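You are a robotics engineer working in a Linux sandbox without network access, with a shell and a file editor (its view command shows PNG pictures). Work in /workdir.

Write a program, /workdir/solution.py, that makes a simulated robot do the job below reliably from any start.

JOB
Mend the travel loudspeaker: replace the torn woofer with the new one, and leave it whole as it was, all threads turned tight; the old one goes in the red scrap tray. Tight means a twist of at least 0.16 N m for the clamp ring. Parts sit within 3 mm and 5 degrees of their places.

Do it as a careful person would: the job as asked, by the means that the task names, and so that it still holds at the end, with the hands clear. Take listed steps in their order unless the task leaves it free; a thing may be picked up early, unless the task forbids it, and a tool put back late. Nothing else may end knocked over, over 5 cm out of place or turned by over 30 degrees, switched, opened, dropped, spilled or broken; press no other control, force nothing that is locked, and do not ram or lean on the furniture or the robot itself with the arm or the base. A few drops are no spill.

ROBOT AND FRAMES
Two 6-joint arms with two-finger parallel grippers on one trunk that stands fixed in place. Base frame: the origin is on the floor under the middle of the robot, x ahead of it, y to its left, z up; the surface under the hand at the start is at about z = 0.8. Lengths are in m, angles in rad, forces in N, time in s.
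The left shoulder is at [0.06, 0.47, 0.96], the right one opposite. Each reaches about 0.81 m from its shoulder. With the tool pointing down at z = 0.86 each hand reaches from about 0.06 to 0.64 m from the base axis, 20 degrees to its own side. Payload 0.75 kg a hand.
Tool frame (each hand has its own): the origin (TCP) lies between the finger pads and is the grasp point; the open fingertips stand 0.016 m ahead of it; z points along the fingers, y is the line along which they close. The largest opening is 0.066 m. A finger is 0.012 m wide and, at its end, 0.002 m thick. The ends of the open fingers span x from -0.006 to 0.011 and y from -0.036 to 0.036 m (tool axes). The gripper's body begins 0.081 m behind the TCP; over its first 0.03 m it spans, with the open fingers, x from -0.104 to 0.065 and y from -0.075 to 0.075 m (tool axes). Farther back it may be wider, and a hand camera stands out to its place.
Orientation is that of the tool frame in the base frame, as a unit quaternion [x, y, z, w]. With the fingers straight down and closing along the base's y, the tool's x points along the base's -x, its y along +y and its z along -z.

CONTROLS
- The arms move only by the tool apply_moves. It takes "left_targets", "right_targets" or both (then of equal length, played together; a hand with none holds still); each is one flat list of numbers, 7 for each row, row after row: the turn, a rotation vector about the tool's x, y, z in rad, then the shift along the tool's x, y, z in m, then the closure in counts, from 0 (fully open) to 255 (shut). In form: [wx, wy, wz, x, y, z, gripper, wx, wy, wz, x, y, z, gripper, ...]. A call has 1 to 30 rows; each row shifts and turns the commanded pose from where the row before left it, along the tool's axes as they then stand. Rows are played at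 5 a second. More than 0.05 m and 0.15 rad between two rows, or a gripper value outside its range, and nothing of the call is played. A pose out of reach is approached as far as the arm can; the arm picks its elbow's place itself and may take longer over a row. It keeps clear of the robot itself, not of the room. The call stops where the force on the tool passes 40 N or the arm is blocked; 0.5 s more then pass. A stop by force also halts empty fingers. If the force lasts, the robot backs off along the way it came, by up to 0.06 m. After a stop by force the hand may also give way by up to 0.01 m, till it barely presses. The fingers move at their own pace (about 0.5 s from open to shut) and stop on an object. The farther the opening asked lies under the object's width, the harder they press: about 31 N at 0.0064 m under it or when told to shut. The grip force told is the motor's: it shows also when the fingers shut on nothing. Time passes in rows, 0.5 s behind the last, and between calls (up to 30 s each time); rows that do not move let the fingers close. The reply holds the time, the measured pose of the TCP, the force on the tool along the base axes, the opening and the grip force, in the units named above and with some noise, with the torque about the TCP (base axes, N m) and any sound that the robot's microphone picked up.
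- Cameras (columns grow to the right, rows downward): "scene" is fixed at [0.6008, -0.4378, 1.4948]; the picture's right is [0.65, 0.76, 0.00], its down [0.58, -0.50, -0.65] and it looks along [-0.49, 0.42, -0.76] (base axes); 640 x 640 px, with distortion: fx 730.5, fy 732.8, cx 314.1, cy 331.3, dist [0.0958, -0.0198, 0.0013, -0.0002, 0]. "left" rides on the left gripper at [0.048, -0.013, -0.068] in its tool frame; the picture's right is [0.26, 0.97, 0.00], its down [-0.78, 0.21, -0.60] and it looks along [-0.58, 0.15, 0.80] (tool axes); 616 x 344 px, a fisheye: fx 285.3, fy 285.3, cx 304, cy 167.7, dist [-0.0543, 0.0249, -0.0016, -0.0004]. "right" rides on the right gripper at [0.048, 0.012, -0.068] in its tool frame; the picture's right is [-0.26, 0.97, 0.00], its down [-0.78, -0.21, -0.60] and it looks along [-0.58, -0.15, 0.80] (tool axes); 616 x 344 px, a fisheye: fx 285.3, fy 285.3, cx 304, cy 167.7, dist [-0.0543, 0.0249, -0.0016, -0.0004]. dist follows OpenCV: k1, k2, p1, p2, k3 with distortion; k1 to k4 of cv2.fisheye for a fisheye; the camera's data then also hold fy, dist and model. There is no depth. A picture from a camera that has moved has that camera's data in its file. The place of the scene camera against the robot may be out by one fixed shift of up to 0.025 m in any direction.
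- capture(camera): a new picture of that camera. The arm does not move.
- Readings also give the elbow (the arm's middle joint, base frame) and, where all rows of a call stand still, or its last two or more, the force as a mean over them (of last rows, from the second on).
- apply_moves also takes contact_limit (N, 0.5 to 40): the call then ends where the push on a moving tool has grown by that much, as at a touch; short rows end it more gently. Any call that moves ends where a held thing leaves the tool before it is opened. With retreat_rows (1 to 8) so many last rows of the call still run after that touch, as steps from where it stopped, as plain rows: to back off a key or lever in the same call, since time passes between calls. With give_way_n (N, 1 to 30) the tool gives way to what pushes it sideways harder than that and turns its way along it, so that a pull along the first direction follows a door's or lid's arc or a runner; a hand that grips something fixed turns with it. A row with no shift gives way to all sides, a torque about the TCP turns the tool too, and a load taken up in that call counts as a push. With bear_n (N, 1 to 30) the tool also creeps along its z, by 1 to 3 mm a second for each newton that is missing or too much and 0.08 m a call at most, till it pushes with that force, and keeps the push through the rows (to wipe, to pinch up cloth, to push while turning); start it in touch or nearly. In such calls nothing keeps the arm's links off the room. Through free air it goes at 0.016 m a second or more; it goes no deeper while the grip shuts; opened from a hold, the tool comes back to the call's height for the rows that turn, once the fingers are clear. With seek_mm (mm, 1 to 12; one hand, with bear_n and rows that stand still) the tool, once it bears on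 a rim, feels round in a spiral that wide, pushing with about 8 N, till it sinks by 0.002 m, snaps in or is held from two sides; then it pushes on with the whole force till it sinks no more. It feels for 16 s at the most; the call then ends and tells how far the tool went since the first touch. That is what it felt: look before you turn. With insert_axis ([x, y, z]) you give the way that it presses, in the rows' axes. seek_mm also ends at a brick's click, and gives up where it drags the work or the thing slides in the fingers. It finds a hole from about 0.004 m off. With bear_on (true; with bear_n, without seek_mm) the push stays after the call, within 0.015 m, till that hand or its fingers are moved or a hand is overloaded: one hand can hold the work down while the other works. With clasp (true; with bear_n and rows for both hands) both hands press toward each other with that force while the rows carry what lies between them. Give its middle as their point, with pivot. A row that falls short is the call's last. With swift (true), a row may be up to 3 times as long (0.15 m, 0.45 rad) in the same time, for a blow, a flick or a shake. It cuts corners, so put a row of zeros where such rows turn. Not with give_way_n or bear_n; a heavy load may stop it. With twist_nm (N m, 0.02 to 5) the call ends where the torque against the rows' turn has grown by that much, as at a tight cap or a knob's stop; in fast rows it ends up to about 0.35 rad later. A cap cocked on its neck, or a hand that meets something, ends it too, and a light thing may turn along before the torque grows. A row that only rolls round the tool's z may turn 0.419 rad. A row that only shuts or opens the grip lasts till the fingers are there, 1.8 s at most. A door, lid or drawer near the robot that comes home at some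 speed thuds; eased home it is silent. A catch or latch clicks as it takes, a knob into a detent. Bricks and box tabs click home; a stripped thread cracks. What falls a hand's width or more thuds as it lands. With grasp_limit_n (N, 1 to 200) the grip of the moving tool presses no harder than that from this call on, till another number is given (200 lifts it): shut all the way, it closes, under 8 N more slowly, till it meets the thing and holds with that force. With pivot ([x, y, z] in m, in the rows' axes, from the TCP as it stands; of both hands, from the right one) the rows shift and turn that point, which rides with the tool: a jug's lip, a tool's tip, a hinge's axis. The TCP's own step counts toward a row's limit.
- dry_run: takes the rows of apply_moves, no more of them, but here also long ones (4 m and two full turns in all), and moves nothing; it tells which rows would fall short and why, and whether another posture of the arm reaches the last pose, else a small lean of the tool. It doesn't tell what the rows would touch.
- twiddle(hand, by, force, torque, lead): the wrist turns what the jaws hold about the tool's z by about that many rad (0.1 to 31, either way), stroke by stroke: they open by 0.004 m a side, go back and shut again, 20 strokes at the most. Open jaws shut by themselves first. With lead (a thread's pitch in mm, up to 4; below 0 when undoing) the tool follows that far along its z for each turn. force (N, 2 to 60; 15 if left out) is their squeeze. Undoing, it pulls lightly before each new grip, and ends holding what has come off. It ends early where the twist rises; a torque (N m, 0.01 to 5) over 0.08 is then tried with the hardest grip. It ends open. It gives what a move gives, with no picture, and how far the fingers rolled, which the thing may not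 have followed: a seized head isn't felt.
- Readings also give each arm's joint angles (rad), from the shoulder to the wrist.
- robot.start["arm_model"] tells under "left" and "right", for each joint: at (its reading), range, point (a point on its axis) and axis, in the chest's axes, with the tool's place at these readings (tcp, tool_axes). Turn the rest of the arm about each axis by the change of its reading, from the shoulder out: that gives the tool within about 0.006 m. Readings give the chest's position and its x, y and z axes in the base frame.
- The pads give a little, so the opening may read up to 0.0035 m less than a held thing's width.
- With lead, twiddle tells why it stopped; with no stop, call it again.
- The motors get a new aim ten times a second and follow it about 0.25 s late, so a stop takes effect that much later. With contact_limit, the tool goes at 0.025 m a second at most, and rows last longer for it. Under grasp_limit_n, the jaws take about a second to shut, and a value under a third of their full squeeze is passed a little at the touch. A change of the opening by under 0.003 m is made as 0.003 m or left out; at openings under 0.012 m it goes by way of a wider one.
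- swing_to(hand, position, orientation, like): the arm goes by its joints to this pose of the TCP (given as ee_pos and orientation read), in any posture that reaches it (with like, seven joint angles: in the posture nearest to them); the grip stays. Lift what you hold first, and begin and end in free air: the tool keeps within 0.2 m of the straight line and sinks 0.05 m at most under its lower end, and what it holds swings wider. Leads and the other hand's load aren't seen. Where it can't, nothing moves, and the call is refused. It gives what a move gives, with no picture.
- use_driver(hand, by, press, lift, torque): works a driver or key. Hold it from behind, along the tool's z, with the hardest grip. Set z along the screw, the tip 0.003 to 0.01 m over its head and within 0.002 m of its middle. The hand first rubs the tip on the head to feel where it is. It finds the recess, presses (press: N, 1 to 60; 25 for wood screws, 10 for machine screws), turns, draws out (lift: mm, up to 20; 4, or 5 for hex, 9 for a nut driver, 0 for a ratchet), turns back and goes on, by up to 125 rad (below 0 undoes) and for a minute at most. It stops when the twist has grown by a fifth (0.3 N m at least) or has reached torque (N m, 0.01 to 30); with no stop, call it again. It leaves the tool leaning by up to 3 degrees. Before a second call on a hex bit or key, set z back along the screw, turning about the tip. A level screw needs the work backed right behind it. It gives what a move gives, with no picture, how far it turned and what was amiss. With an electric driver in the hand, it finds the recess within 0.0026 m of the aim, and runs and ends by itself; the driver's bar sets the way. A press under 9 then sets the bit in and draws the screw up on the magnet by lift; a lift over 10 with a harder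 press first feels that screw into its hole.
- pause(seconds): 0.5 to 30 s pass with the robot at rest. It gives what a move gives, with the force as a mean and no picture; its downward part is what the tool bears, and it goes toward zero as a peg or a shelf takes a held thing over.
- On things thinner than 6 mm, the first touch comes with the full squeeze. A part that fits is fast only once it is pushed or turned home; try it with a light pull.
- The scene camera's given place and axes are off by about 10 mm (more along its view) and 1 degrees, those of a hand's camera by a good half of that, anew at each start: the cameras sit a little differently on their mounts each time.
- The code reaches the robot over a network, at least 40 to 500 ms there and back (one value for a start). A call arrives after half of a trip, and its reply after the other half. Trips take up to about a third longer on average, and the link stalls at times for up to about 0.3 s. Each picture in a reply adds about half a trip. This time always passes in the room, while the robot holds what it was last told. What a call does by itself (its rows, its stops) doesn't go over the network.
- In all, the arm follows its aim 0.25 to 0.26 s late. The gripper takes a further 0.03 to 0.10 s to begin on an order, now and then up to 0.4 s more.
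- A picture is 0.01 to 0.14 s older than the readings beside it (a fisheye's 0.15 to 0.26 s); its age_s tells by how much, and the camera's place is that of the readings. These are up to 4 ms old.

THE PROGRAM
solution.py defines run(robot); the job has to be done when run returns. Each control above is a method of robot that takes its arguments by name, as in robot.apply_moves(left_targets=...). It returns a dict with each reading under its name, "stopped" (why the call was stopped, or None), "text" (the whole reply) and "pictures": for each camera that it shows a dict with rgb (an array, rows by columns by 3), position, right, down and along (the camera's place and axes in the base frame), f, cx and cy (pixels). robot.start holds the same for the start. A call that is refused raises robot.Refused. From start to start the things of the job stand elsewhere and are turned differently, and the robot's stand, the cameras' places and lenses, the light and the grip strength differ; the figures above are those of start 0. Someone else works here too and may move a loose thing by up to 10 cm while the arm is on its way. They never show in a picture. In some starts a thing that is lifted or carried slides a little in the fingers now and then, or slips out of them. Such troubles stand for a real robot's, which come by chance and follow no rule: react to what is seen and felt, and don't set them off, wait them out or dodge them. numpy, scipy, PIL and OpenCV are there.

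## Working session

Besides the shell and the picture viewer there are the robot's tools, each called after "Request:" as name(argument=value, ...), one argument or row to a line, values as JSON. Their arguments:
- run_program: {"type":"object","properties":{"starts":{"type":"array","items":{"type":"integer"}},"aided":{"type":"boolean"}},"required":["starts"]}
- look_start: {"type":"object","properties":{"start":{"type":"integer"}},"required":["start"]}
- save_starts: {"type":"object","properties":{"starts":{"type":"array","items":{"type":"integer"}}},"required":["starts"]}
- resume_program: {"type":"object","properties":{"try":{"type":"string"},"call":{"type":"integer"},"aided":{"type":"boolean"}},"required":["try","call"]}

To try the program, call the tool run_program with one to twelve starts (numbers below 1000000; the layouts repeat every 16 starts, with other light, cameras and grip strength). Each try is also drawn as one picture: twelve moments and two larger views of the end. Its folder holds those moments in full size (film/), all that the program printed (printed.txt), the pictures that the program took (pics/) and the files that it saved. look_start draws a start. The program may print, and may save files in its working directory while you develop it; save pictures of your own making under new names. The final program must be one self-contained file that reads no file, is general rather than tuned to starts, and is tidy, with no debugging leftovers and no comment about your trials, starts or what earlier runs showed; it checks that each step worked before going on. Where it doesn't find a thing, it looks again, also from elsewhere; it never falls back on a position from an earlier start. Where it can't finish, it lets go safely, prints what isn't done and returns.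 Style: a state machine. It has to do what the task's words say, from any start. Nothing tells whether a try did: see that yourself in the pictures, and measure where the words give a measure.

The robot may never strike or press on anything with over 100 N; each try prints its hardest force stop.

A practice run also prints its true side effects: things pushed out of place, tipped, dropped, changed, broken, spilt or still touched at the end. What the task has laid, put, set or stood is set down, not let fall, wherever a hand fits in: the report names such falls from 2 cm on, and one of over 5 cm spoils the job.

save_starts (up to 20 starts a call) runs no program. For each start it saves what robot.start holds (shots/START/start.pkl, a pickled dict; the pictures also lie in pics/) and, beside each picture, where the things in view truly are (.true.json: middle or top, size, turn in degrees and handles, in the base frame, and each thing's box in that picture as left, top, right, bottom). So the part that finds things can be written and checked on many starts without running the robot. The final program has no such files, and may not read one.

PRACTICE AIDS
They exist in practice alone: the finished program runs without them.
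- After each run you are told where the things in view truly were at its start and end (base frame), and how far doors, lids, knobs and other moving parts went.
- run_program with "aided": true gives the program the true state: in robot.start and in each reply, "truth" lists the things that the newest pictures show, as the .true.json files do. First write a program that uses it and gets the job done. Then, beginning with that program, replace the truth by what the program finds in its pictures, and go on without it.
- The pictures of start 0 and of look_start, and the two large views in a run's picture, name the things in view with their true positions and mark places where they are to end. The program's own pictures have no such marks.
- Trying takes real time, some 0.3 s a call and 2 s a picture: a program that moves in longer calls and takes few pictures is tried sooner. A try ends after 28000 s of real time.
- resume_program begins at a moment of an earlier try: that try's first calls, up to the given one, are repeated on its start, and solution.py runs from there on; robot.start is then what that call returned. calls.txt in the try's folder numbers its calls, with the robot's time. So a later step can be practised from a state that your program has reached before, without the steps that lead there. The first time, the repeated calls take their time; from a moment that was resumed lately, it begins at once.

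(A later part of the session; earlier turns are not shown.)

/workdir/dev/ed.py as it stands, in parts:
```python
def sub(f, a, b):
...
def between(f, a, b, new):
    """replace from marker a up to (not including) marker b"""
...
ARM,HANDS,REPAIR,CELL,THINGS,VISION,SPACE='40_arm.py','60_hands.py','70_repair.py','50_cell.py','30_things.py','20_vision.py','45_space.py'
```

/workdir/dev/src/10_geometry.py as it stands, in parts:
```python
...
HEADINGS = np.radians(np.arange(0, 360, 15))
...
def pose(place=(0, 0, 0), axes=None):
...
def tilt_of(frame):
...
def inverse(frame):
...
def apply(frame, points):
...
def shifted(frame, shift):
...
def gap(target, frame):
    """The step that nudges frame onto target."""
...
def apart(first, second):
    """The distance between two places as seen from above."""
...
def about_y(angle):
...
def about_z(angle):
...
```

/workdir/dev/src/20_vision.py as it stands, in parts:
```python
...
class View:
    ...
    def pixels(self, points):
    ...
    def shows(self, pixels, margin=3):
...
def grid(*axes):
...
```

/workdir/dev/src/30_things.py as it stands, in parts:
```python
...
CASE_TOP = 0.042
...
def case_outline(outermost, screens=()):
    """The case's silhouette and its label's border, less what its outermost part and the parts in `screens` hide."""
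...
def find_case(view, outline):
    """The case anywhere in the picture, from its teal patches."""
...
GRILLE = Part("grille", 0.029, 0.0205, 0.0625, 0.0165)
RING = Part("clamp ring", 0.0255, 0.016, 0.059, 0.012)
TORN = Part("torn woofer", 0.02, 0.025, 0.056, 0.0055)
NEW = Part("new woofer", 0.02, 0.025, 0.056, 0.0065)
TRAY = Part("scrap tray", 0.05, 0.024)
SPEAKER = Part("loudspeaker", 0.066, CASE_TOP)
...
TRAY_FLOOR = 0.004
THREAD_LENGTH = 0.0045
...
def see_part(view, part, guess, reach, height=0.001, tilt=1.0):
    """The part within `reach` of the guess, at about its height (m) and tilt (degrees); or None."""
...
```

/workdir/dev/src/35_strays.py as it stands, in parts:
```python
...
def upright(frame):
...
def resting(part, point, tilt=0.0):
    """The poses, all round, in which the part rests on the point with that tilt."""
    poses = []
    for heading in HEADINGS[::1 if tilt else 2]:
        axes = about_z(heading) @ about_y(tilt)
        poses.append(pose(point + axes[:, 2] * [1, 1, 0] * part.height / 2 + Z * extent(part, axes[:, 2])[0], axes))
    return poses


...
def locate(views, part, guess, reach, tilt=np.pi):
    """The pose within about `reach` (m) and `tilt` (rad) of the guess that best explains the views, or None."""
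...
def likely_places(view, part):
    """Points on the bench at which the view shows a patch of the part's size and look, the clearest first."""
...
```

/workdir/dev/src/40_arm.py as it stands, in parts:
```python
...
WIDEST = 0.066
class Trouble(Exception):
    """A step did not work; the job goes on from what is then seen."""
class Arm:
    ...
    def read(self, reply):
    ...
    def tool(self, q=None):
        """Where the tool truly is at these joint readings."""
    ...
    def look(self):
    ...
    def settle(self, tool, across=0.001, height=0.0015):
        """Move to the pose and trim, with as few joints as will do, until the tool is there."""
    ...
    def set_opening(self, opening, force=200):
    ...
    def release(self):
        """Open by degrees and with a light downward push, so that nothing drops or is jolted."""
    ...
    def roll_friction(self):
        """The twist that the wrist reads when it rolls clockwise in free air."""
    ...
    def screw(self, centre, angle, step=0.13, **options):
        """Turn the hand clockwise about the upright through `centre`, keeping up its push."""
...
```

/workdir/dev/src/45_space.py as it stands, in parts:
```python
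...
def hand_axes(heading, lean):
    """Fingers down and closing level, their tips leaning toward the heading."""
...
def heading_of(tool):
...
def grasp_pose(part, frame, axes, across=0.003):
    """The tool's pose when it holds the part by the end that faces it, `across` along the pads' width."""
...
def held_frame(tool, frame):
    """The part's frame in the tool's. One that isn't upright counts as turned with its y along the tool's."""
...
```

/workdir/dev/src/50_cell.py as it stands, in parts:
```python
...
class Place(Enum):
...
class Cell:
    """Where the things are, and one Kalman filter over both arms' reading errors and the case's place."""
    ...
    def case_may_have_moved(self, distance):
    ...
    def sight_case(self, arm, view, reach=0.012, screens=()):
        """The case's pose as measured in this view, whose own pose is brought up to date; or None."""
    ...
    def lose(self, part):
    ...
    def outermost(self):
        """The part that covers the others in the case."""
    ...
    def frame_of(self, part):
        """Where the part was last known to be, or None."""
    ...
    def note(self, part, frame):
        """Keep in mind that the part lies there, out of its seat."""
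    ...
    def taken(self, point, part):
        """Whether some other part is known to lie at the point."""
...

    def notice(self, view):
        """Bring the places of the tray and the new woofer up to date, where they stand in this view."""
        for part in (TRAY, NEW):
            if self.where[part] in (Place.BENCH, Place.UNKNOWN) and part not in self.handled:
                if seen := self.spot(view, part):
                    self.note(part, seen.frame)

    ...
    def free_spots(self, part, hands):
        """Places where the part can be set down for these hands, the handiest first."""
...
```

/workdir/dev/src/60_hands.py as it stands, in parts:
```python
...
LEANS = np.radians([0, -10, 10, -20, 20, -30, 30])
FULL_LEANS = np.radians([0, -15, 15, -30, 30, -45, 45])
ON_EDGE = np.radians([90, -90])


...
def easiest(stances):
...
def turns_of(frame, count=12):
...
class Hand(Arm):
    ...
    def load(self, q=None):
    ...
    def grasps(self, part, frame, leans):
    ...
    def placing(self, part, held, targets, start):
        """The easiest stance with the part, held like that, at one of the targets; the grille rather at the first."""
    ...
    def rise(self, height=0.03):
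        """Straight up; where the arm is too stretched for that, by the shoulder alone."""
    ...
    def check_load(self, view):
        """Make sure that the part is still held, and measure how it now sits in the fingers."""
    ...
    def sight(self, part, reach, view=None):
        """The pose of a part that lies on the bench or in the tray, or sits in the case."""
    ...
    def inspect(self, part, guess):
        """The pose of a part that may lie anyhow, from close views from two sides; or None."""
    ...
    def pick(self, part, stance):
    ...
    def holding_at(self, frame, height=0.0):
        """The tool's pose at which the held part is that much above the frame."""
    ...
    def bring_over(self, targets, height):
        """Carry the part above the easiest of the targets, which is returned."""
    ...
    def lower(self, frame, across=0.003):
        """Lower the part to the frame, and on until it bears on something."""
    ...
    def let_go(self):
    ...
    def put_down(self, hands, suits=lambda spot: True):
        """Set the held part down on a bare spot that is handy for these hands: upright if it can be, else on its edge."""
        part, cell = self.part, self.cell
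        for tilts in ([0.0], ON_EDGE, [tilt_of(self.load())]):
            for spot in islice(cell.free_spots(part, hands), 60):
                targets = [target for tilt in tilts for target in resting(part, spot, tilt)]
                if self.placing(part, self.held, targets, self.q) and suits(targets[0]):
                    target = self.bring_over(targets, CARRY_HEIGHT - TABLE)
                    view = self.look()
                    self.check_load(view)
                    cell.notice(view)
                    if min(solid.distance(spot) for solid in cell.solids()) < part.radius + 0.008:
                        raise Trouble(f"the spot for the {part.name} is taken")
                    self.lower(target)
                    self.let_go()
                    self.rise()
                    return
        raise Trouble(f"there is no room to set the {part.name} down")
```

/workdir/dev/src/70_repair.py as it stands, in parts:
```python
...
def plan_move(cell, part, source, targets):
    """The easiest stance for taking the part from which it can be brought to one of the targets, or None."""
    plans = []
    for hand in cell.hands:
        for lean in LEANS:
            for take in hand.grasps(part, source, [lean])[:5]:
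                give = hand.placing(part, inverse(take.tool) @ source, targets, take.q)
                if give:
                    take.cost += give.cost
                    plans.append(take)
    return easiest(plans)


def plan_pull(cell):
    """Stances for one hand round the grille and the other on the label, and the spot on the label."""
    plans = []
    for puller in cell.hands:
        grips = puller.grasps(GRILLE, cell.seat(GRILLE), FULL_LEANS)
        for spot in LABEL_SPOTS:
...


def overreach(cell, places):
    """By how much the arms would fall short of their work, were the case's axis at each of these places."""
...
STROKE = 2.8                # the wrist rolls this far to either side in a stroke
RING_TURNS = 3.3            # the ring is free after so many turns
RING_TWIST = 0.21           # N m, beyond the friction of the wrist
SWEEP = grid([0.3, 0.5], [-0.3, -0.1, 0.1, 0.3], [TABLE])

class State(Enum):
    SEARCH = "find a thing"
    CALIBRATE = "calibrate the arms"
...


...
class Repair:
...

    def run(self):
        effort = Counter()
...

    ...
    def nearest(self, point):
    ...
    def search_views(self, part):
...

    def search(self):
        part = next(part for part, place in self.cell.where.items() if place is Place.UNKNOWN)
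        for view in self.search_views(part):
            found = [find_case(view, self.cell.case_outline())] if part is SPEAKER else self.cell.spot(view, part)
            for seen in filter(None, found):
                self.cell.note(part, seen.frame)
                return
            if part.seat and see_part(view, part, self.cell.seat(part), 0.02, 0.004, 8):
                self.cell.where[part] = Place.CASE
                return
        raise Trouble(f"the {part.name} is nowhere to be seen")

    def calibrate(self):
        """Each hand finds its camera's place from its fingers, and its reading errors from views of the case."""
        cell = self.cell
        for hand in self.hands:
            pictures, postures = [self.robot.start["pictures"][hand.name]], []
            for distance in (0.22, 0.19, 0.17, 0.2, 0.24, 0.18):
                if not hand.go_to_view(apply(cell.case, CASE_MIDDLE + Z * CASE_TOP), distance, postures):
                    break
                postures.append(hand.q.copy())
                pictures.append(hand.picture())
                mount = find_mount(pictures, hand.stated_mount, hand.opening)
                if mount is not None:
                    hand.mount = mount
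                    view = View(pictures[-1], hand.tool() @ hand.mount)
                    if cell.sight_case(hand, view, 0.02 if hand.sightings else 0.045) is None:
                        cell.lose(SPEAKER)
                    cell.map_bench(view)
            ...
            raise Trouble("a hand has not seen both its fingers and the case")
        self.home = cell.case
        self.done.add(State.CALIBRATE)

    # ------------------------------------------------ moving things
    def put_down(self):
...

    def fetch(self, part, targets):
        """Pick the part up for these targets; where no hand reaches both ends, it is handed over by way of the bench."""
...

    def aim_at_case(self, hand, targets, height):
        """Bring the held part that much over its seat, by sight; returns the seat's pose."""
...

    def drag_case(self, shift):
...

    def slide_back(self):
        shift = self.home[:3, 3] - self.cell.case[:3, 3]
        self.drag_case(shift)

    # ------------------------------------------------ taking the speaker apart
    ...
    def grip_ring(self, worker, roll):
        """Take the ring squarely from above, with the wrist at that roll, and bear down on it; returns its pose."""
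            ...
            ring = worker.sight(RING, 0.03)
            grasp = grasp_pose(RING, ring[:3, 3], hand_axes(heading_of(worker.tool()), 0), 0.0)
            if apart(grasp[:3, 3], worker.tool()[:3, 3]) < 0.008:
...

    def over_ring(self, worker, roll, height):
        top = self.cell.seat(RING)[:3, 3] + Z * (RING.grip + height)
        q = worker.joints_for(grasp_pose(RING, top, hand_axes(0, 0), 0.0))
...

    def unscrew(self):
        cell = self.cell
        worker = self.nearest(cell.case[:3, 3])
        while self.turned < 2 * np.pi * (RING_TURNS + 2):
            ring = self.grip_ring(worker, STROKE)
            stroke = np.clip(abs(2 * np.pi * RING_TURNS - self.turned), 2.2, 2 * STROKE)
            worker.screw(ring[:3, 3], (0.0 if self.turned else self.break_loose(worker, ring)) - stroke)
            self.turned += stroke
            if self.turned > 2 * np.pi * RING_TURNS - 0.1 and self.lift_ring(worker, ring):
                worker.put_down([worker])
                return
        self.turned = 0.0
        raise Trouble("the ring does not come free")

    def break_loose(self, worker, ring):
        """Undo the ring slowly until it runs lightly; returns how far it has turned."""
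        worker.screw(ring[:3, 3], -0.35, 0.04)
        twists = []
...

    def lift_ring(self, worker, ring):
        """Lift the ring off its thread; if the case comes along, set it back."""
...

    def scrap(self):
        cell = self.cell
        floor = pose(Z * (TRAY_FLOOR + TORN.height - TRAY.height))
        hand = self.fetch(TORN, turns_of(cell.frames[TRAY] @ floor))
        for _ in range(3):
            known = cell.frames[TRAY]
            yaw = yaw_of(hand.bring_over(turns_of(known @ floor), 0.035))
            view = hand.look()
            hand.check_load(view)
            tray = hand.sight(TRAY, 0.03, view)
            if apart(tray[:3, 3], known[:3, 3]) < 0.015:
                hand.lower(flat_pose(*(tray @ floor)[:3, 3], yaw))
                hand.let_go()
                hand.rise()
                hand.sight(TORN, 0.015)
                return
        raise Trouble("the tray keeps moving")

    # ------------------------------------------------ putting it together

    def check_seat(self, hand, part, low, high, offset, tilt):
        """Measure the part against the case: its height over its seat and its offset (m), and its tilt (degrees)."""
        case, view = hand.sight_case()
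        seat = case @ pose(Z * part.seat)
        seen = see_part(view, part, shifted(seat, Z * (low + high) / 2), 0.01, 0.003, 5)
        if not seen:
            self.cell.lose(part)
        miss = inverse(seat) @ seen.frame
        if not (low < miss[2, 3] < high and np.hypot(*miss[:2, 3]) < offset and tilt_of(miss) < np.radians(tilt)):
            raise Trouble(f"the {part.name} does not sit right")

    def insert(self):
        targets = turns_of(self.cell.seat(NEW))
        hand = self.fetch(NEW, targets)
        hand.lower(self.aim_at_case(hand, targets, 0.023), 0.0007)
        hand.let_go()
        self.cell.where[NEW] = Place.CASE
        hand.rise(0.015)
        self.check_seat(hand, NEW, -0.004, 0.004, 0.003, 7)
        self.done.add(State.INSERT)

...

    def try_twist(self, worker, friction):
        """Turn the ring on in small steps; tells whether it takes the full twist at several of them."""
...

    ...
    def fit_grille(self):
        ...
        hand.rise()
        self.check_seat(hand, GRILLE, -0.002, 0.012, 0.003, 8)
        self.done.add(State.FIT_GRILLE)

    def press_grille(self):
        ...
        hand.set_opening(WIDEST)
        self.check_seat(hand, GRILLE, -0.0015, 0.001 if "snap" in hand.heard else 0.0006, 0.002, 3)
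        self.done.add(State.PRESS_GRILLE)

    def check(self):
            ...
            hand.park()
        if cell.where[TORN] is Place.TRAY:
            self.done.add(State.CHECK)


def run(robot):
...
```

```bash
cd /workdir; cat dev/src/10_geometry.py dev/src/20_vision.py
```

```text
# ---------------------------------------------------------------- poses

X, Y, Z = np.eye(3)
HEADINGS = np.radians(np.arange(0, 360, 15))


def turn(vector):
    return Rotation.from_rotvec(np.array(vector, float)).as_matrix()


def turn_vector(matrix):
    return Rotation.from_matrix(matrix).as_rotvec()


def unit(vector):
    return vector / (np.linalg.norm(vector, axis=-1, keepdims=True) + 1e-12)


def pose(place=(0, 0, 0), axes=None):
    out = np.eye(4)
    out[:3, 3] = place
    if axes is not None:
        out[:3, :3] = axes
    return out


def flat_pose(x, y, z, yaw=0.0):
    return pose((x, y, z), turn(Z * yaw))


def yaw_of(frame):
    return np.arctan2(frame[1, 0] - frame[0, 1], frame[0, 0] + frame[1, 1])


def tilt_of(frame):
    return np.arccos(np.clip(frame[2, 2], -1, 1))


def levelled(frame):
    return flat_pose(*frame[:3, 3], yaw_of(frame))


def placed(point, axes, local):
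    """The frame with these axes whose own point `local` lies at `point`."""
    return pose(point - axes @ local, axes)


def inverse(frame):
    return pose(-frame[:3, :3].T @ frame[:3, 3], frame[:3, :3].T)


def apply(frame, points):
    return np.asarray(points) @ frame[:3, :3].T + frame[:3, 3]


def nudge(frame, step):
    """The frame shifted by step[:3] and turned about its origin by step[3:], in outer axes."""
    return pose(frame[:3, 3] + step[:3], turn(step[3:]) @ frame[:3, :3])


def shifted(frame, shift):
    return pose(frame[:3, 3] + shift, frame[:3, :3])


def gap(target, frame):
    """The step that nudges frame onto target."""
    return np.r_[target[:3, 3] - frame[:3, 3], turn_vector(target[:3, :3] @ frame[:3, :3].T)]


def apart(first, second):
    """The distance between two places as seen from above."""
    return np.linalg.norm((np.asarray(first)[..., :2] - np.asarray(second)[..., :2]), axis=-1)


def wrap(angle, period=2 * np.pi):
    return (angle + period / 2) % period - period / 2


def circle(count):
    angles = np.arange(count) * 2 * np.pi / count
    return np.c_[np.cos(angles), np.sin(angles), np.zeros(count)]


# ---------------------------------------------------------------- arm kinematics

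UPPER_ARM = np.array([0.0595, 0.0, 0.3])
FOREARM = 0.3
WRIST_TO_TCP = 0.2
JOINT_LOW = np.array([-3.054, -1.815, 0.196, -3.054, -1.832, -3.054])
JOINT_HIGH = np.array([3.054, 1.221, 3.106, 3.054, 2.199, 3.054])


def about_y(angle):
    c, s = np.cos(angle), np.sin(angle)
    return np.array([[c, 0, s], [0, 1, 0], [-s, 0, c]])


def about_z(angle):
    c, s = np.cos(angle), np.sin(angle)
    return np.array([[c, -s, 0], [s, c, 0], [0, 0, 1]])


class Chain:
    """One arm's geometry. All joints count about +z or +y, whichever the side."""

    def __init__(self, shoulder):
        self.shoulder = np.array(shoulder)

    def links(self, q):
        """Tool pose, and a point on and the direction of each joint's axis."""
        base = about_z(q[0])
        upper = base @ about_y(q[1])
        fore = upper @ about_y(q[2])
        rolled = fore @ about_z(q[3])
        hand = rolled @ about_y(q[4]) @ about_z(q[5])
        elbow = self.shoulder + upper @ UPPER_ARM
        wrist = elbow + fore[:, 2] * FOREARM
        points = np.array([self.shoulder, self.shoulder, elbow, wrist, wrist, wrist])
        axes = np.array([Z, base[:, 1], base[:, 1], fore[:, 2], rolled[:, 1], hand[:, 2]])
        return pose(wrist + hand[:, 2] * WRIST_TO_TCP, hand), points, axes

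    def forward(self, q):
        return self.links(q)[0]

    def jacobian(self, q, point=None):
        tool, points, axes = self.links(q)
        point = tool[:3, 3] if point is None else point
        return np.vstack([np.cross(axes, point - points).T, axes.T])

    def solve(self, tool, near=None):
        """Elbow-up joint angles, in the wrist posture nearest to `near`; None beyond reach."""
        reach = tool[:3, 3] - tool[:3, 2] * WRIST_TO_TCP - self.shoulder
        distance, upper = np.linalg.norm(reach), np.linalg.norm(UPPER_ARM)
        bend = (distance ** 2 - upper ** 2 - FOREARM ** 2) / (2 * upper * FOREARM)
        if abs(bend) >= 1:
            return None
        bend, offset = np.arccos(bend), np.arctan2(UPPER_ARM[0], UPPER_ARM[2])
        waist = np.arctan2(reach[1], reach[0])
        lean = (np.arctan2(np.hypot(*reach[:2]), reach[2]) - offset
                - np.arctan2(FOREARM * np.sin(bend), upper + FOREARM * np.cos(bend)))
        elbow = bend + offset
        hand = (about_z(waist) @ about_y(lean + elbow)).T @ tool[:3, :3]
        roll, pitch = np.arctan2(hand[1, 2], hand[0, 2]), np.arccos(np.clip(hand[2, 2], -1, 1))
        spin = np.arctan2(hand[2, 1], -hand[2, 0])
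        if abs(wrap(roll - (0.0 if near is None else near[3]))) > np.pi / 2:
            roll, pitch, spin = wrap(roll + np.pi), -pitch, wrap(spin + np.pi)
        q = np.array([waist, lean, elbow, roll, pitch, spin])
        return q if near is None else near + wrap(q - near)


def joint_room(q):
    """How far the nearest joint is from the end of its range."""
    return -1.0 if q is None else min((q - JOINT_LOW).min(), (JOINT_HIGH - q).min())


# ---------------------------------------------------------------- pictures

class View:
    """One picture, with the pose of its camera."""

    def __init__(self, picture, frame=None):
        self.rgb = np.asarray(picture["rgb"], np.float32)
        self.focal = np.array([picture["f"], picture.get("fy", picture["f"])])
        self.centre = np.array([picture["cx"], picture["cy"]])
        self.dist = np.array(picture.get("dist", np.zeros(5)), float)
        self.fisheye = picture.get("model") == "fisheye"
        if frame is None:
            u, _, v = np.linalg.svd(np.array([picture["right"], picture["down"], picture["along"]]).T)
            frame = pose(picture["position"], u @ v)
        self.frame = frame

    def pixels(self, points):
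        local = (points - self.frame[:3, 3]) @ self.frame[:3, :3]
        k, flat = self.dist, local[..., :2]
        if self.fisheye:
            radius = np.hypot(flat[..., 0], flat[..., 1]) + 1e-12
            angle = np.minimum(np.arctan2(radius, local[..., 2]), 1.6)
            a2 = angle * angle
            plane = flat * (angle * (1 + a2 * (k[0] + a2 * (k[1] + a2 * (k[2] + a2 * k[3])))) / radius)[..., None]
        else:
            a, b = np.moveaxis(np.clip(flat / np.maximum(local[..., 2:], 1e-3), -1, 1), -1, 0)
            r2 = a * a + b * b
            scale = 1 + r2 * (k[0] + r2 * (k[1] + r2 * k[4]))
            plane = np.stack([a * scale + 2 * k[2] * a * b + k[3] * (r2 + 2 * a * a),
                              b * scale + k[2] * (r2 + 2 * b * b) + 2 * k[3] * a * b], -1)
        return plane * self.focal + self.centre

    def rays(self, pixels):
        plane = (np.asarray(pixels, float) - self.centre) / self.focal
        bent = np.linalg.norm(plane, axis=-1, keepdims=True) + 1e-12
        true, k = bent, self.dist
        for _ in range(8):
            t2 = true * true
            tail = k[2] + t2 * k[3] if self.fisheye else k[4]
            true = bent / (1 + t2 * (k[0] + t2 * (k[1] + t2 * tail)))
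        angle = true if self.fisheye else np.arctan(true)
        return np.concatenate([plane / bent * np.sin(angle), np.cos(angle)], -1) @ self.frame[:3, :3].T

    def on_level(self, pixels, height):
        """Where the pixels' rays meet the level plane at that height."""
        rays = self.rays(pixels)
        return self.frame[:3, 3] + rays * (height - self.frame[2, 3]) / np.minimum(rays[..., 2:], -1e-3)

    def shows(self, pixels, margin=3):
        rows, columns = self.rgb.shape[:2]
        u, v = pixels[..., 0], pixels[..., 1]
        inside = (u > margin) & (v > margin) & (u < columns - 1 - margin) & (v < rows - 1 - margin)
        return inside & (np.hypot(u - self.centre[0], v - self.centre[1]) < 295) if self.fisheye else inside

    @cached_property
    def colour(self):
        """The picture with its colour cast taken out, scaled so that the bench top is about 1."""
        pixels = self.rgb[::3, ::3].reshape(-1, 3)
        pale = pixels[np.ptp(pixels, axis=1) < 0.25 * pixels.max(1)]
        level = np.percentile(pale.mean(1), 88)
        unclipped = pale[(pale.mean(1) > 0.7 * level) & (pale.max(1) < 250)]
        cast = np.median(unclipped / unclipped.mean(1, keepdims=True), axis=0) if len(unclipped) > 50 else 1.0
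        return (self.rgb / (cast * max(level, 110.0))).astype(np.float32)

    @cached_property
    def grey(self):
        return self.colour.mean(2)

    @cached_property
    def smooth(self):
        return np.moveaxis(cv2.GaussianBlur(self.colour, (0, 0), 0.9), -1, 0)

    @cached_property
    def teal(self):
        r, g, b = self.smooth
        top = np.maximum(g, b) + 0.05
        return ramp((np.minimum(g, b) - r) / top, 0.12, 0.24) * ramp((b - g) / top, 0.3, 0.2)

    @cached_property
    def pale(self):
        return (1 - self.teal) * ramp(self.smooth[0], 0.2, 0.4)

    def warm(self, low, high):
        """Where the hue lies between low and high, on a scale from red (0) to yellow (1)."""
        r, g, b = self.smooth
        hue = (g - b) / np.maximum(r - b, 0.02)
        return ramp((r - b) / (r + 0.06), 0.2, 0.36) * ramp(hue, low - 0.05, low + 0.05) * ramp(hue, high + 0.05, high - 0.05)

    @cached_property
    def red(self):
        return self.warm(-0.3, 0.2)

    @cached_property
    def orange(self):
        return self.warm(0.25, 0.69)

    @cached_property
    def yellow(self):
        return self.warm(0.66, 1.1)

    @cached_property
    def saturation(self):
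        return np.ptp(self.smooth, axis=0) / (self.smooth.max(0) + 0.08)

    @cached_property
    def neutral(self):
        return ramp(self.saturation, 0.26, 0.16)

    @cached_property
    def dull(self):
        return ramp(self.smooth.max(0), 0.7, 0.5)

    @cached_property
    def dark(self):
        return self.neutral * ramp(self.smooth.mean(0), 0.55, 0.35)

    @cached_property
    def warmth(self):
        return self.colour[..., 0] - self.colour[..., 2]


def ramp(value, zero, one):
    return np.clip((value - zero) / (one - zero), 0, 1)


def sample(image, pixels, order=1):
    return ndimage.map_coordinates(image, [pixels[..., 1], pixels[..., 0]], order=order, cval=0.0)


def grid(*axes):
    return np.stack(np.meshgrid(*axes, indexing="ij"), -1).reshape(-1, len(axes))


def span(half, step):
    count = int(np.ceil(half / step - 1e-9))
    return np.arange(-count, count + 1) * step


def spread(xy, z, tilt, yaw):
    """Standard deviations of a pose, from metres and degrees."""
    return np.r_[xy, xy, z, np.radians([tilt, tilt, yaw])]


# ---------------------------------------------------------------- fitting outlines to edges

@dataclass
class Contour:
    """Points on an edge of a thing. Along `outward` the image `rise` steps up;
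    the images `inner` and `outer` tell where the two sides look right."""
    points: np.ndarray
    along: np.ndarray
    outward: np.ndarray
    rise: np.ndarray
    inner: np.ndarray
    outer: np.ndarray
    blind: np.ndarray = None    # where a finger or a deep shadow beside the edge excuses its absence


@dataclass
class Sighting:
    frame: np.ndarray
    covariance: np.ndarray
    support: int
    share: float


def edge_matches(view, frame, contour, reach):
    """The contour points that find their edge, with the edge's normals and pixels; and how many should have."""
    points = apply(frame, contour.points)
    pixels = view.pixels(points)
    along = unit(view.pixels(points + contour.along @ frame[:3, :3].T * 1e-4) - pixels)
    normal = along[:, ::-1] * [1, -1]
    outward = view.pixels(points + contour.outward @ frame[:3, :3].T * 1e-4) - pixels
    normal *= np.sign((normal * outward).sum(1, keepdims=True))
    offsets = span(reach + 1, 0.25)
    line = pixels[:, None] + normal[:, None] * offsets[:, None]
    profile = sum(sample(contour.rise, line + along[:, None] * side) for side in (-1, 0, 1)) / 3
    step, offsets, line = profile[:, 8:] - profile[:, :-8], offsets[4:-4], line[:, 4:-4]
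    score = step * view.shows(line, 4) * (1 - 0.3 * (offsets / reach) ** 2)
    score *= sample(contour.inner, line - normal[:, None] * 2.5) * sample(contour.outer, line + normal[:, None] * 2.5)
    best, rows = score.argmax(1), np.arange(len(points))
    peak = np.clip(step - 0.6 * step[rows, best, None], 0, None) * (abs(offsets - offsets[best, None]) < 1.8)
    offset = (peak * offsets).sum(1) / (peak.sum(1) + 1e-9)
    found = (score[rows, best] > 0.05) & (abs(offset) < reach - 0.6)
    expected = view.shows(pixels, 5)
    if contour.blind is not None:
        expected &= found | (sample(contour.blind, pixels + normal * 3) < 0.7)
    return points[found], normal[found], (pixels + normal * offset[:, None])[found], expected.sum()


def adjust(view, frame, prior, deviation, points, normals, pixels, cutoff, bleed=0.19):
    """Robust Gauss-Newton steps that bring the points onto their pixels, along the normals.
    Bright bleeds into dark by about `bleed` pixels; how much exactly is fitted too."""
    local, extra = apply(inverse(frame), points), 0.0
    firmness = np.r_[deviation, bleed + 1e-6] ** -2.0
    for _ in range(4):
        points = apply(frame, local)
        seen = view.pixels(points)
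        miss = ((pixels - seen) * normals).sum(1) + bleed - extra
        slope = np.stack([((view.pixels(points + axis * 1e-5) - seen) * normals).sum(1) / 1e-5
                          for axis in (X, Y, Z)], 1)
        rows = np.c_[slope, np.cross(points - frame[:3, 3], slope), np.ones(len(points))]
        weight = np.clip(1 - (miss / cutoff) ** 2, 0, None) ** 2 / max(0.7, cutoff / 3) ** 2
        covariance = np.linalg.inv(rows.T @ (rows * weight[:, None]) + np.diag(firmness))
        step = covariance @ (rows.T @ (weight * miss) + np.r_[gap(prior, frame), -extra] * firmness)
        frame, extra = nudge(frame, step[:6]), extra + step[6]
    return frame, covariance[:6, :6], miss


def fit_outline(view, start, outline, deviation, reaches=(7, 5, 3.5, 2.5, 2.5), prior=None):
    """Fit the pose of a thing whose visible contours are given by outline(view, frame)."""
    frame = start
    for reach in reaches:
        matches = [edge_matches(view, frame, contour, reach) for contour in outline(view, frame)]
        points, normals, pixels = (np.concatenate([match[i] for match in matches]) for i in range(3))
        if len(points) < 12:
            return None
        frame, covariance, miss = adjust(view, frame, start if prior is None else prior, deviation,
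                                         points, normals, pixels, max(1.4, 1.4 * (reach - 1.5)))
    support = int((abs(miss) < 1.1).sum())
    return Sighting(frame, covariance, support, support / max(1, sum(match[3] for match in matches)))


def search_outline(view, frames, outline, shifts, width):
    """The best of the frames, each tried at all shifts, by how right both sides of the contours look."""
    best = (-1.0, None)
    for frame in frames:
        score = 0.0
        for contour in outline(view, frame):
            points, outward = contour.points[::3], contour.outward[::3] * width
            inner, outer = (view.pixels(apply(frame, points + side * outward) + shifts[:, None]) for side in (-1, 1))
            score = score + (sample(contour.inner, inner, 0) * sample(contour.outer, outer, 0)).sum(1)
        if score.max() > best[0]:
            best = (score.max(), shifted(frame, shifts[score.argmax()]))
    return best[1]


def behind(eye, points, frame, radius, low, high):
    """Which points a cylinder on the frame's z axis hides from the eye."""
    back = inverse(frame)
    points, eye = apply(back, points), apply(back, eye)
    ray = eye - points
    rise = np.where(abs(ray[:, 2]) < 1e-6, 1e-6, ray[:, 2])
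    ends = np.sort(np.clip([(low - points[:, 2]) / rise, (high - points[:, 2]) / rise], 0, 1), axis=0)
    nearest = np.clip(-(points[:, :2] * ray[:, :2]).sum(1) / ((ray[:, :2] ** 2).sum(1) + 1e-12), *ends)
    return (ends[1] > ends[0]) & (np.linalg.norm(points[:, :2] + nearest[:, None] * ray[:, :2], axis=1) < radius)


# ---------------------------------------------------------------- the hand camera against its fingers

# Straight edges of a finger (x, distance outward from the pad's face, z): tip, inner edge, outer ridge.
FINGER_EDGES = np.array([[[8.43, 0.01, 16.04], [-1.17, -0.14, 15.74]],
                         [[-1.15, -0.13, 16.0], [-19.76, 5.13, -35.08]],
                         [[8.48, 1.83, 16.04], [16.75, 19.78, -24.93]]]) * 1e-3
FINGER_SAMPLES = (np.linspace(0.2, 0.8, 9), np.linspace(0.04, 0.85, 30), np.linspace(0.08, 0.8, 24))
FINGER_OUTWARD = (Z, -X - Y, X + Y)


def finger_outline(opening):
    points, along, outward = [], [], []
    for mirror in ([1, 1, 1], [1, -1, 1]):
        for edge, shares, normal in zip(FINGER_EDGES, FINGER_SAMPLES, FINGER_OUTWARD):
            first, last = (edge + Y * opening / 2) * mirror
            points.append(first + shares[:, None] * (last - first))
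            along.append(np.tile(unit(last - first), (len(shares), 1)))
            outward.append(np.tile(unit(normal * mirror), (len(shares), 1)))
    points, along, outward = map(np.concatenate, (points, along, outward))
    return lambda view, frame: [Contour(points, along, outward, view.grey,
                                        ramp(view.grey, 0.42, 0.25), ramp(view.grey, 0.25, 0.5))]


def find_mount(pictures, nominal, opening):
    """The camera's pose in the tool frame, from the black fingers against changing backgrounds."""
    view = View(pictures[0], nominal)
    view.grey = np.max([View(picture, nominal).grey for picture in pictures], axis=0)
    outline = finger_outline(opening)
    tool = search_outline(view, [pose()], outline, grid(*[span(0.022, 0.0015)] * 3), 0.0015)
    tool = search_outline(view, [tool], outline, grid(*[span(0.002, 0.0005)] * 3), 0.0008)
    seen = fit_outline(view, tool, outline, spread(0.01, 0.01, 0.6, 0.6))
    return inverse(seen.frame) @ nominal if seen and seen.share > 0.7 else None
```

```bash
cd /workdir; cat dev/ed.py; cat > /tmp/ed1.py <<'EOF'
exec(open('/workdir/dev/ed.py').read())
STR='35_strays.py'
sub(STR, '''    poses = []
    for heading in HEADINGS[::1 if tilt else 2]:
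        axes = about_z(heading) @ about_y(tilt)
''', '''    poses = []
    for heading, signed in grid(HEADINGS, [tilt, -tilt]) if tilt else grid(HEADINGS[::2], [0.0]):
        axes = about_z(heading) @ about_y(signed)
''')
sub(HANDS, '''ON_EDGE = np.radians([90, -90])
''', '''ON_EDGE = np.pi / 2
''')
sub(HANDS, '''        for tilts in ([0.0], ON_EDGE, [tilt_of(self.load())]):
            for spot in islice(cell.free_spots(part, hands), 60):
                targets = [target for tilt in tilts for target in resting(part, spot, tilt)]
''', '''        for tilt in (0.0, ON_EDGE, tilt_of(self.load())):
            for spot in islice(cell.free_spots(part, hands), 60):
                targets = resting(part, spot, tilt)
''')
sub(REPAIR, '''        for lean in LEANS:
            for take in hand.grasps(part, source, [lean])[:5]:
                give = hand.placing(part, inverse(take.tool) @ source, targets, take.q)
''', '''        for lean in LEANS if upright(source) else FULL_LEANS:
            for take in hand.grasps(part, source, [lean])[:5]:
                give = hand.placing(part, held_frame(take.tool, source), targets, take.q)
''')
sub(REPAIR, '''RING_TURNS = 3.3            # the ring is free after so many turns
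''', '''RING_THREAD = 6.6 * np.pi   # the ring is free after this much of a turn
''')
between(REPAIR, 'class State(Enum):', '    def run(self):', '''@dataclass
class Play:
    """How far a part may be from its seat: below, above and aside (m), and its tilt (degrees)."""
    below: float
    above: float
    aside: float
    tilt: float

    def allows(self, miss):
        return (-self.below < miss[2, 3] < self.above and np.hypot(*miss[:2, 3]) < self.aside
                and tilt_of(miss) < np.radians(self.tilt))


SEATED = {GRILLE: Play(0.002, 0.012, 0.003, 8), RING: Play(0.002, THREAD_LENGTH + 0.002, 0.002, 5),
          TORN: Play(0.006, 0.006, 0.005, 12), NEW: Play(0.004, 0.004, 0.003, 7)}
ON_NECK = Play(0.006, 0.012, 0.006, 12)
RING_TIGHT = Play(0.002, 0.0022, 0.002, 5)
GRILLE_SNAPPED = Play(0.0015, 0.001, 0.002, 3)
GRILLE_HOME = Play(0.0015, 0.0006, 0.002, 3)
PATIENCE = 16               # for one state; a pass counts as 1, a failure as 3


class State(Enum):
    SEARCH = "find a thing"
    CALIBRATE = "calibrate the arms"
    PUT_DOWN = "set down what a hand holds"
    STAND_UP = "stand a fallen part on the bench"
    SLIDE = "slide the speaker within reach"
    PULL_GRILLE = "pull the grille off"
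    UNSCREW = "unscrew the clamp ring"
    SCRAP = "put the torn woofer in the scrap tray"
    INSERT = "put the new woofer in"
    SEAT_RING = "set the clamp ring on its thread"
    TIGHTEN = "turn the clamp ring tight"
    FIT_GRILLE = "set the grille on"
    PRESS_GRILLE = "press the grille home"
    SLIDE_BACK = "slide the speaker back"
    CHECK = "check the work"


class Repair:
    """The state machine. Each state does one step and checks it; the next state follows from where the things are."""

    def __init__(self, robot):
        self.robot = robot
        self.cell = Cell(robot)
        self.hands = self.cell.hands
        self.seated = set()         # the parts that were seen to sit right in the case
        self.fastened = set()       # those of them that were then turned tight or pressed home
        self.checked = False
        self.home = None            # where the case stood at first
        self.spare = 0.0            # how far inside the arms' reach the case has to stand
        self.threaded = RING_THREAD
        self.ring_press = 10.0      # N; keeps the case from turning with the ring

    def due(self):
        """The states that are still to be gone through, in their order."""
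        cell, where = self.cell, self.cell.where
        self.seated = seated = {part for part in self.seated if where[part] is Place.CASE}
        self.fastened = fastened = self.fastened & seated
        found = where[SPEAKER] is not Place.UNKNOWN
        rules = [(State.PUT_DOWN, any(hand.part for hand in self.hands)),
                 (State.SEARCH, not found),
                 (State.CALIBRATE, self.home is None),
                 (State.SEARCH, Place.UNKNOWN in where.values()),
                 (State.STAND_UP, any(map(cell.astray, (GRILLE, RING, NEW)))),
                 (State.SLIDE, found and GRILLE not in fastened and overreach(cell, cell.case[:3, 3]) > 0.008 - self.spare),
                 (State.PULL_GRILLE, where[GRILLE] is Place.CASE and not (RING in fastened and GRILLE in seated)),
                 (State.UNSCREW, where[RING] is Place.CASE and not {NEW, RING} <= seated),
                 (State.SCRAP, where[TORN] is not Place.TRAY),
                 (State.INSERT, NEW not in seated),
                 (State.SEAT_RING, RING not in seated),
                 (State.TIGHTEN, RING not in fastened),
                 (State.FIT_GRILLE, GRILLE not in seated),
                 (State.PRESS_GRILLE, GRILLE not in fastened),
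                 (State.SLIDE_BACK, self.home is not None and apart(self.home[:3, 3], cell.case[:3, 3]) > 0.03),
                 (State.CHECK, not self.checked)]
        return list(dict.fromkeys(state for state, is_due in rules if is_due))

''')
between(REPAIR, '    def search(self):', '    def calibrate(self):', '''    def search(self):
        cell = self.cell
        part = next(part for part, place in cell.where.items() if place is Place.UNKNOWN)
        for view in self.search_views(part):
            if part in cell.handled:
                for clue in cell.clues(view, part):
                    frame = self.nearest(clue[:3, 3]).inspect(part, clue)
                    if frame is not None:
                        self.judge(part, inverse(cell.seat(part)) @ frame)
                        return
            elif seen := find_case(view, cell.case_outline()) if part is SPEAKER else cell.spot(view, part):
                cell.note(part, seen.frame)
                return
        if part is NEW:
            cell.handled.add(NEW)       # it may have fallen over
        raise Trouble(f"the {part.name} is nowhere to be seen")

    def judge(self, part, miss):
        """Keep in mind where the part is, given its pose against its seat.
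        A ring or grille that is askew on the neck may have caught there, so it has to come off the way it did at first."""
        right = SEATED[part].allows(miss)
        self.seated = self.seated | {part} if right else self.seated - {part}
        if right or (part in (RING, GRILLE) and ON_NECK.allows(miss)):
            self.cell.where[part] = Place.CASE
        else:
            self.cell.note(part, self.cell.seat(part) @ miss)

''')
sub(REPAIR, '''        self.home = cell.case
        self.done.add(State.CALIBRATE)
''', '''        self.home = cell.case
''')
between(REPAIR, '    def fetch(self, part, targets):', '    def aim_at_case', '''    def stand_up(self):
        """A part that lies on its face is first stood on its edge, and turned the rest of the way in a second pass."""
        cell = self.cell
        part = next(filter(cell.astray, (GRILLE, RING, NEW)))
        source = cell.frames[part]
        for tilt in (0.0, ON_EDGE):
            for spot in islice(cell.free_spots(part, [self.nearest(source[:3, 3])]), 3):
                if stance := plan_move(cell, part, source, resting(part, spot, tilt)):
                    stance.hand.pick(part, stance)
                    stance.hand.put_down([stance.hand])
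                    cell.where[part] = Place.UNKNOWN
                    return
        raise Trouble(f"no hand can take the {part.name} as it lies")

    def fetch(self, part, targets):
        """Pick the part up for these targets; where no hand reaches both ends, it is handed over by way of the bench."""
        cell = self.cell
        stance = plan_move(cell, part, cell.frame_of(part), targets)
        if stance is None:
            relay = easiest(grasp for hand in self.hands for grasp in hand.grasps(part, cell.frame_of(part), FULL_LEANS))
            if relay:
                relay.hand.pick(part, relay)
                relay.hand.put_down(self.hands, lambda spot: plan_move(cell, part, spot, targets))
                stance = plan_move(cell, part, cell.frame_of(part), targets)
        if stance is None:
            raise Trouble(f"the {part.name} is out of reach")
        stance.hand.pick(part, stance)
        return stance.hand

''')
sub(REPAIR, '''    def slide_back(self):
        shift = self.home[:3, 3] - self.cell.case[:3, 3]
        self.drag_case(shift)
''', '''    def slide_back(self):
        self.drag_case(self.home[:3, 3] - self.cell.case[:3, 3])
''')
sub(REPAIR, "grasp_pose(RING, ring[:3, 3], hand_axes(heading_of(worker.tool()), 0), 0.0)", "grasp_pose(RING, ring, hand_axes(heading_of(worker.tool()), 0), 0.0)")
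sub(REPAIR, "top = self.cell.seat(RING)[:3, 3] + Z * (RING.grip + height)", "top = shifted(self.cell.seat(RING), Z * (RING.grip + height))")
between(REPAIR, '    def unscrew(self):', '    def break_loose', '''    def unscrew(self):
        worker = self.nearest(self.cell.case[:3, 3])
        for _ in range(8):
            ring = self.grip_ring(worker, STROKE if self.threaded else 0.0)
            if self.threaded:
                stroke = np.clip(self.threaded, 2.2, 2 * STROKE)
                begun = self.break_loose(worker, ring) if self.threaded == RING_THREAD else 0.0
                worker.screw(ring[:3, 3], begun - stroke)
                self.threaded = max(self.threaded - stroke, 0.0)
            if not self.threaded:
                if self.lift_ring(worker, ring):
                    worker.put_down([worker])
                    return
                self.threaded = np.pi
        raise Trouble("the ring does not come free")

''')
between(REPAIR, '    def scrap(self):', '    def try_twist', '''    def scrap(self):
        cell = self.cell
        hand = self.fetch(TORN, scrap_poses(cell.frames[TRAY], cell.frame_of(TORN)))
        for _ in range(3):
            known = cell.frames[TRAY]
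            target = hand.bring_over(scrap_poses(known, hand.load()), 0.035)
            view = hand.look()
            hand.check_load(view)
            shift = gap(hand.sight(TRAY, 0.03, view), known)[:3]
            if np.linalg.norm(shift) < 0.015:
                hand.lower(shifted(target, shift))
                hand.let_go()
                hand.rise()
                hand.sight(TORN, 0.015)
                return
        raise Trouble("the tray keeps moving")

    # ------------------------------------------------ putting it together

    def check_seat(self, hand, part, play=None):
        """Measure the part against the case; with `play`, it has to be that near its final place."""
        case, view = hand.sight_case()
        seat = case @ pose(Z * part.seat)
        seen = see_part(view, part, seat if play else shifted(seat, Z * SEATED[part].above / 2), 0.01, 0.003, 5)
        if not seen:
            self.cell.lose(part)
        miss = inverse(seat) @ seen.frame
        self.judge(part, miss)
        if not (play or SEATED[part]).allows(miss):
            raise Trouble(f"the {part.name} does not sit right")

    def insert(self):
        targets = turns_of(self.cell.seat(NEW))
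        hand = self.fetch(NEW, targets)
        hand.lower(self.aim_at_case(hand, targets, 0.023), 0.0007)
        hand.let_go()
        self.cell.where[NEW] = Place.CASE
        hand.rise(0.015)
        self.check_seat(hand, NEW)

    def seat_ring(self):
        """The ring is let go just over the neck, so that it finds the start of the thread by itself."""
        targets = turns_of(self.cell.seat(RING))
        hand = self.fetch(RING, targets)
        seat = self.aim_at_case(hand, targets, THREAD_LENGTH + 0.02)
        hand.settle(hand.holding_at(seat, THREAD_LENGTH + 0.009), 0.0006, 0.0015)
        hand.set_opening(WIDEST)
        hand.part, self.cell.where[RING] = None, Place.CASE
        hand.rise(0.008)
        self.cell.case_may_have_moved(0.003)
        self.check_seat(hand, RING)

    def tighten(self):
        worker = self.nearest(self.cell.case[:3, 3])
        friction = worker.roll_friction()
        for _ in range(7):
            ring = self.grip_ring(worker, -STROKE)
            if worker.screw(ring[:3, 3], 2 * STROKE, twist_nm=0.12) and self.try_twist(worker, friction):
                self.threaded = RING_THREAD
                worker.release()
                worker.rise(0.02)
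                self.check_seat(worker, RING, RING_TIGHT)
                self.fastened.add(RING)
                return
        self.seated.discard(RING)
        raise Trouble("the ring has not taken the thread")

''')
sub(REPAIR, '''        self.check_seat(hand, GRILLE, -0.002, 0.012, 0.003, 8)
        self.done.add(State.FIT_GRILLE)
''', '''        self.check_seat(hand, GRILLE)
''')
sub(REPAIR, '''        self.check_seat(hand, GRILLE, -0.0015, 0.001 if "snap" in hand.heard else 0.0006, 0.002, 3)
        self.done.add(State.PRESS_GRILLE)
''', '''        self.check_seat(hand, GRILLE, GRILLE_SNAPPED if "snap" in hand.heard else GRILLE_HOME)
        self.fastened.add(GRILLE)
''')
sub(REPAIR, '''        if cell.where[TORN] is Place.TRAY:
            self.done.add(State.CHECK)
''', '''        self.checked = cell.where[TORN] is Place.TRAY
''')
sub(REPAIR, '''def plan_pull(cell):''', '''def scrap_poses(tray, source):
    """Poses of the torn woofer on the tray's floor: upright, or tilted as it is at the source."""
    floor = apply(tray, Z * (TRAY_FLOOR - TRAY.height))
    return resting(TORN, floor) + ([] if upright(source) else resting(TORN, floor, tilt_of(source)))


def plan_pull(cell):''')
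sub(CELL, '''    def notice(self, view):''', '''    def clues(self, view, part):
        """Poses in which the view seems to show a part that may have fallen, those nearest its last place first."""
        if part is not TORN and (seen := self.spot(view, part)):
            yield seen.frame
        starts = [pose(point + Z * part.height / 2) for point in likely_places(view, part)[:5]]
        starts.append(self.case @ pose(X * 0.06 + Z * (CASE_TOP + part.height)))
        if part.seat > self.outermost().seat:
            starts.append(shifted(self.seat(part), Z * 0.005))
        for start in sorted(starts, key=lambda start: apart(start[:3, 3], self.frames.get(part, self.case)[:3, 3])):
            if view.shows(view.pixels(start[:3, 3]), 15) and not self.taken(start[:3, 3], part):
                frame = locate([view], part, start, 0.025)
                if frame is not None and not self.taken(frame[:3, 3], part):
                    yield frame

    def notice(self, view):''')
EOF
python3 /tmp/ed1.py; grep -n "self.done\|turned\b" dev/src/*.py; cat dev/build.sh; cat dev/footer*.py 2>/dev/null | head -120
```

```text
def sub(f, a, b):
    f='/workdir/dev/src/'+f if '/' not in f else f
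    s=open(f).read(); assert s.count(a)==1, (f,s.count(a),a); open(f,'w').write(s.replace(a,b))
def between(f, a, b, new):
    """replace from marker a up to (not including) marker b"""
    f='/workdir/dev/src/'+f if '/' not in f else f
    s=open(f).read(); assert s.count(a)==1,(f,s.count(a),a); i=s.index(a); j=len(s) if b is None else s.index(b,i+1); open(f,'w').write(s[:i]+new+s[j:])
ARM,HANDS,REPAIR,CELL,THINGS,VISION,SPACE='40_arm.py','60_hands.py','70_repair.py','50_cell.py','30_things.py','20_vision.py','45_space.py'
dev/src/10_geometry.py:57:    """The frame shifted by step[:3] and turned about its origin by step[3:], in outer axes."""
dev/src/40_arm.py:222:        for turned in np.linspace(0, angle, int(abs(angle) / step) + 2)[1:]:
dev/src/40_arm.py:223:            q = self.joints_for(pose(centre) @ flat_pose(0, 0, 0, -turned) @ pose(-centre) @ tool, q)
dev/src/45_space.py:86:    """The part's frame in the tool's. One that isn't upright counts as turned with its y along the tool's."""
dev/src/60_hands.py:283:        """Carry the part above the easiest of the targets, which is returned."""
dev/src/70_repair.py:123:        self.fastened = set()       # those of them that were then turned tight or pressed home
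dev/src/70_repair.py:279:        """A part that lies on its face is first stood on its edge, and turned the rest of the way in a second pass."""
dev/src/70_repair.py:432:        """Undo the ring slowly until it runs lightly; returns how far it has turned."""
#!/bin/bash
# build.sh -> final (no footer);  build.sh dbg -> with footer;  build.sh dev/eN.py -> experiment + footer;  CK=file.pkl embeds a checkpoint
cd /workdir
if [ -z "$1" ]; then cat dev/src/*.py > solution.py
elif [ "$1" = dbg ]; then cat dev/src/*.py dev/footer.py > solution.py
else cat dev/src/*.py "$@" dev/footer.py > solution.py; fi
if [ -n "$CK" ]; then echo "_STATE = '$(base64 -w0 $CK)'" >> solution.py; fi
python3 -m py_compile solution.py


# ---- development logging only
import pickle as _pickle, time as _time, traceback as _tb
np.set_printoptions(precision=1, suppress=True, linewidth=220)
_U = np.array([1e3, 1e3, 1e3, 57.3, 57.3, 57.3])
_dbg = open('dbg.txt', 'w'); _LOG = []; _NOW = {'truth': {}, 'n': 0, 'pic': 0, 't': 0}
def D(*a): print(f"[{_NOW['n']} p{_NOW['pic']} t{_NOW['t']:.0f}]", *a, file=_dbg, flush=True)
def TR():
    T = _NOW['truth']
    return ' | '.join(f"{n.split()[-1 if n[0] in 'trc' and 'woofer' not in n else 0]} {np.round(np.array(T[n]['centre']) * 1e3).astype(int)} y{T[n]['yaw']:.0f} t{T[n]['tilt']}" for n in ('travel loudspeaker', 'round grille', 'clamp ring', 'torn woofer', 'new woofer') if n in T)
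class _Proxy:
    def __init__(s, r): s.r = r; s.start = r.start; s.Refused = r.Refused; s.note(r.start)
    def note(s, rep):
        if rep.get('truth'): _NOW['truth'] = {t['name']: t for t in rep['truth'] if 'centre' in t}
    def __getattr__(s, m):
        def call(**k):
            rep = getattr(s.r, m)(**k); _NOW['n'] += 1; s.note(rep); _NOW['t'] = rep.get('t', _NOW['t'])
            if m == 'capture': _NOW['pic'] += 1
            small = {a: b for a, b in rep.items() if a != 'pictures'}
            small['pictures'] = {c: {a: b for a, b in p.items() if a != 'rgb'} for c, p in rep.get('pictures', {}).items()}
            _LOG.append((m, k, small))
            odd = [l for l in rep['text'].split('\n') if not l.startswith(('left_', 'right_', 'chest', 't:', 'taken')) and 'joints allow' not in l]
            odd = [l for l in odd if not l.startswith('stops so far')]
            if odd: D('  >>', m, odd)
            return rep
        return call
_VIEWS = []
_look = Arm.look
def _look2(s):
    v = _look(s); _VIEWS.append((_NOW['pic'], s.name, v.frame, s.tool(), s.opening, _NOW['truth'])); return v
Arm.look = _look2
_learn = Cell.learn
def _learn2(s, arm, seen):
    m = gap(seen.frame, s.case); r = _learn(s, arm, seen)
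    D('learn', arm.name, seen.support, round(seen.share, 2), 'miss', m * _U, 'rest', gap(r, s.case) * _U, 'case', s.case[:2, 3] * 1e3, round(np.degrees(yaw_of(s.case)), 1), 'err', np.degrees(arm.error[:6]), arm.error[6:] * 1e3); return r
Cell.learn = _learn2
_settle = Arm.settle
def _settle2(s, tool, *a, **k):
    n = _NOW['n']
    try: _settle(s, tool, *a, **k)
    finally: D('settle', s.name, _NOW['n'] - n, gap(s.tool(), tool) * _U)
Arm.settle = _settle2
class _P(_pickle.Pickler):
    def persistent_id(s, o):
        if isinstance(o, _Proxy): return 'robot'
        if isinstance(o, type) and globals().get(o.__name__) is o and o.__module__ == __name__: return o.__name__
class _UP(_pickle.Unpickler):
    def persistent_load(s, k): return s.robot if k == 'robot' else globals()[k]
def CK(obj, name):
    with open(f"ck_{_NOW['n']:04d}_{name}.pkl", 'wb') as f: _P(f).dump((obj, dict(_NOW)))
def LOAD(robot):
    import base64, io
    u = _UP(io.BytesIO(base64.b64decode(_STATE))); u.robot = robot; obj, now = u.load(); _NOW.update(now); _NOW['pic'] = 0; return obj
_step = Repair.step
def _step2(s, state):
    CK(s, state.name); D('=====', state.name, TR()); return _step(s, state)
Repair.step = _step2
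_print = print
def print(*a, **k):
    if 'file' not in k: D('PRINT', *a)
    _print(*a, **k)
_push = Arm.push
def _push2(s, force, *a, **k):
    h = s.heard; _push(s, force, *a, **k)
    if abs(force[2]) > 10.5 or force[2] > 0: D('push', s.name, force[2], 'F', s.force, 'z', round(s.tool()[2, 3] * 1e3, 1))
Arm.push = _push2
_screw = Arm.screw
def _screw2(s, c, angle, *a, **k):
    r = _screw(s, c, angle, *a, **k); D('screw', round(angle, 2), 'Tz', s.torque[2], 'F', s.force[2], 'z', round(s.tool()[2, 3] * 1e3, 1), 'w', s.opening); return r
Arm.screw = _screw2
_fric = Arm.roll_friction
def _fric2(s):
    r = _fric(s); D('friction', r); return r
Arm.roll_friction = _fric2
def _run(robot):
    if '_STATE' not in globals(): return Repair(robot).run()
    r = LOAD(robot)
    if 'experiment' in globals(): return experiment(r)
    for h in r.hands: h.relax = lambda h=h: h.__dict__.pop('relax')
    r.run()
def run(robot):
    try: _run(_Proxy(robot)); D('===== END', TR())
    except Exception: D(_tb.format_exc()); raise
    finally: _pickle.dump((_LOG, _VIEWS), open('log.pkl', 'wb'))
```

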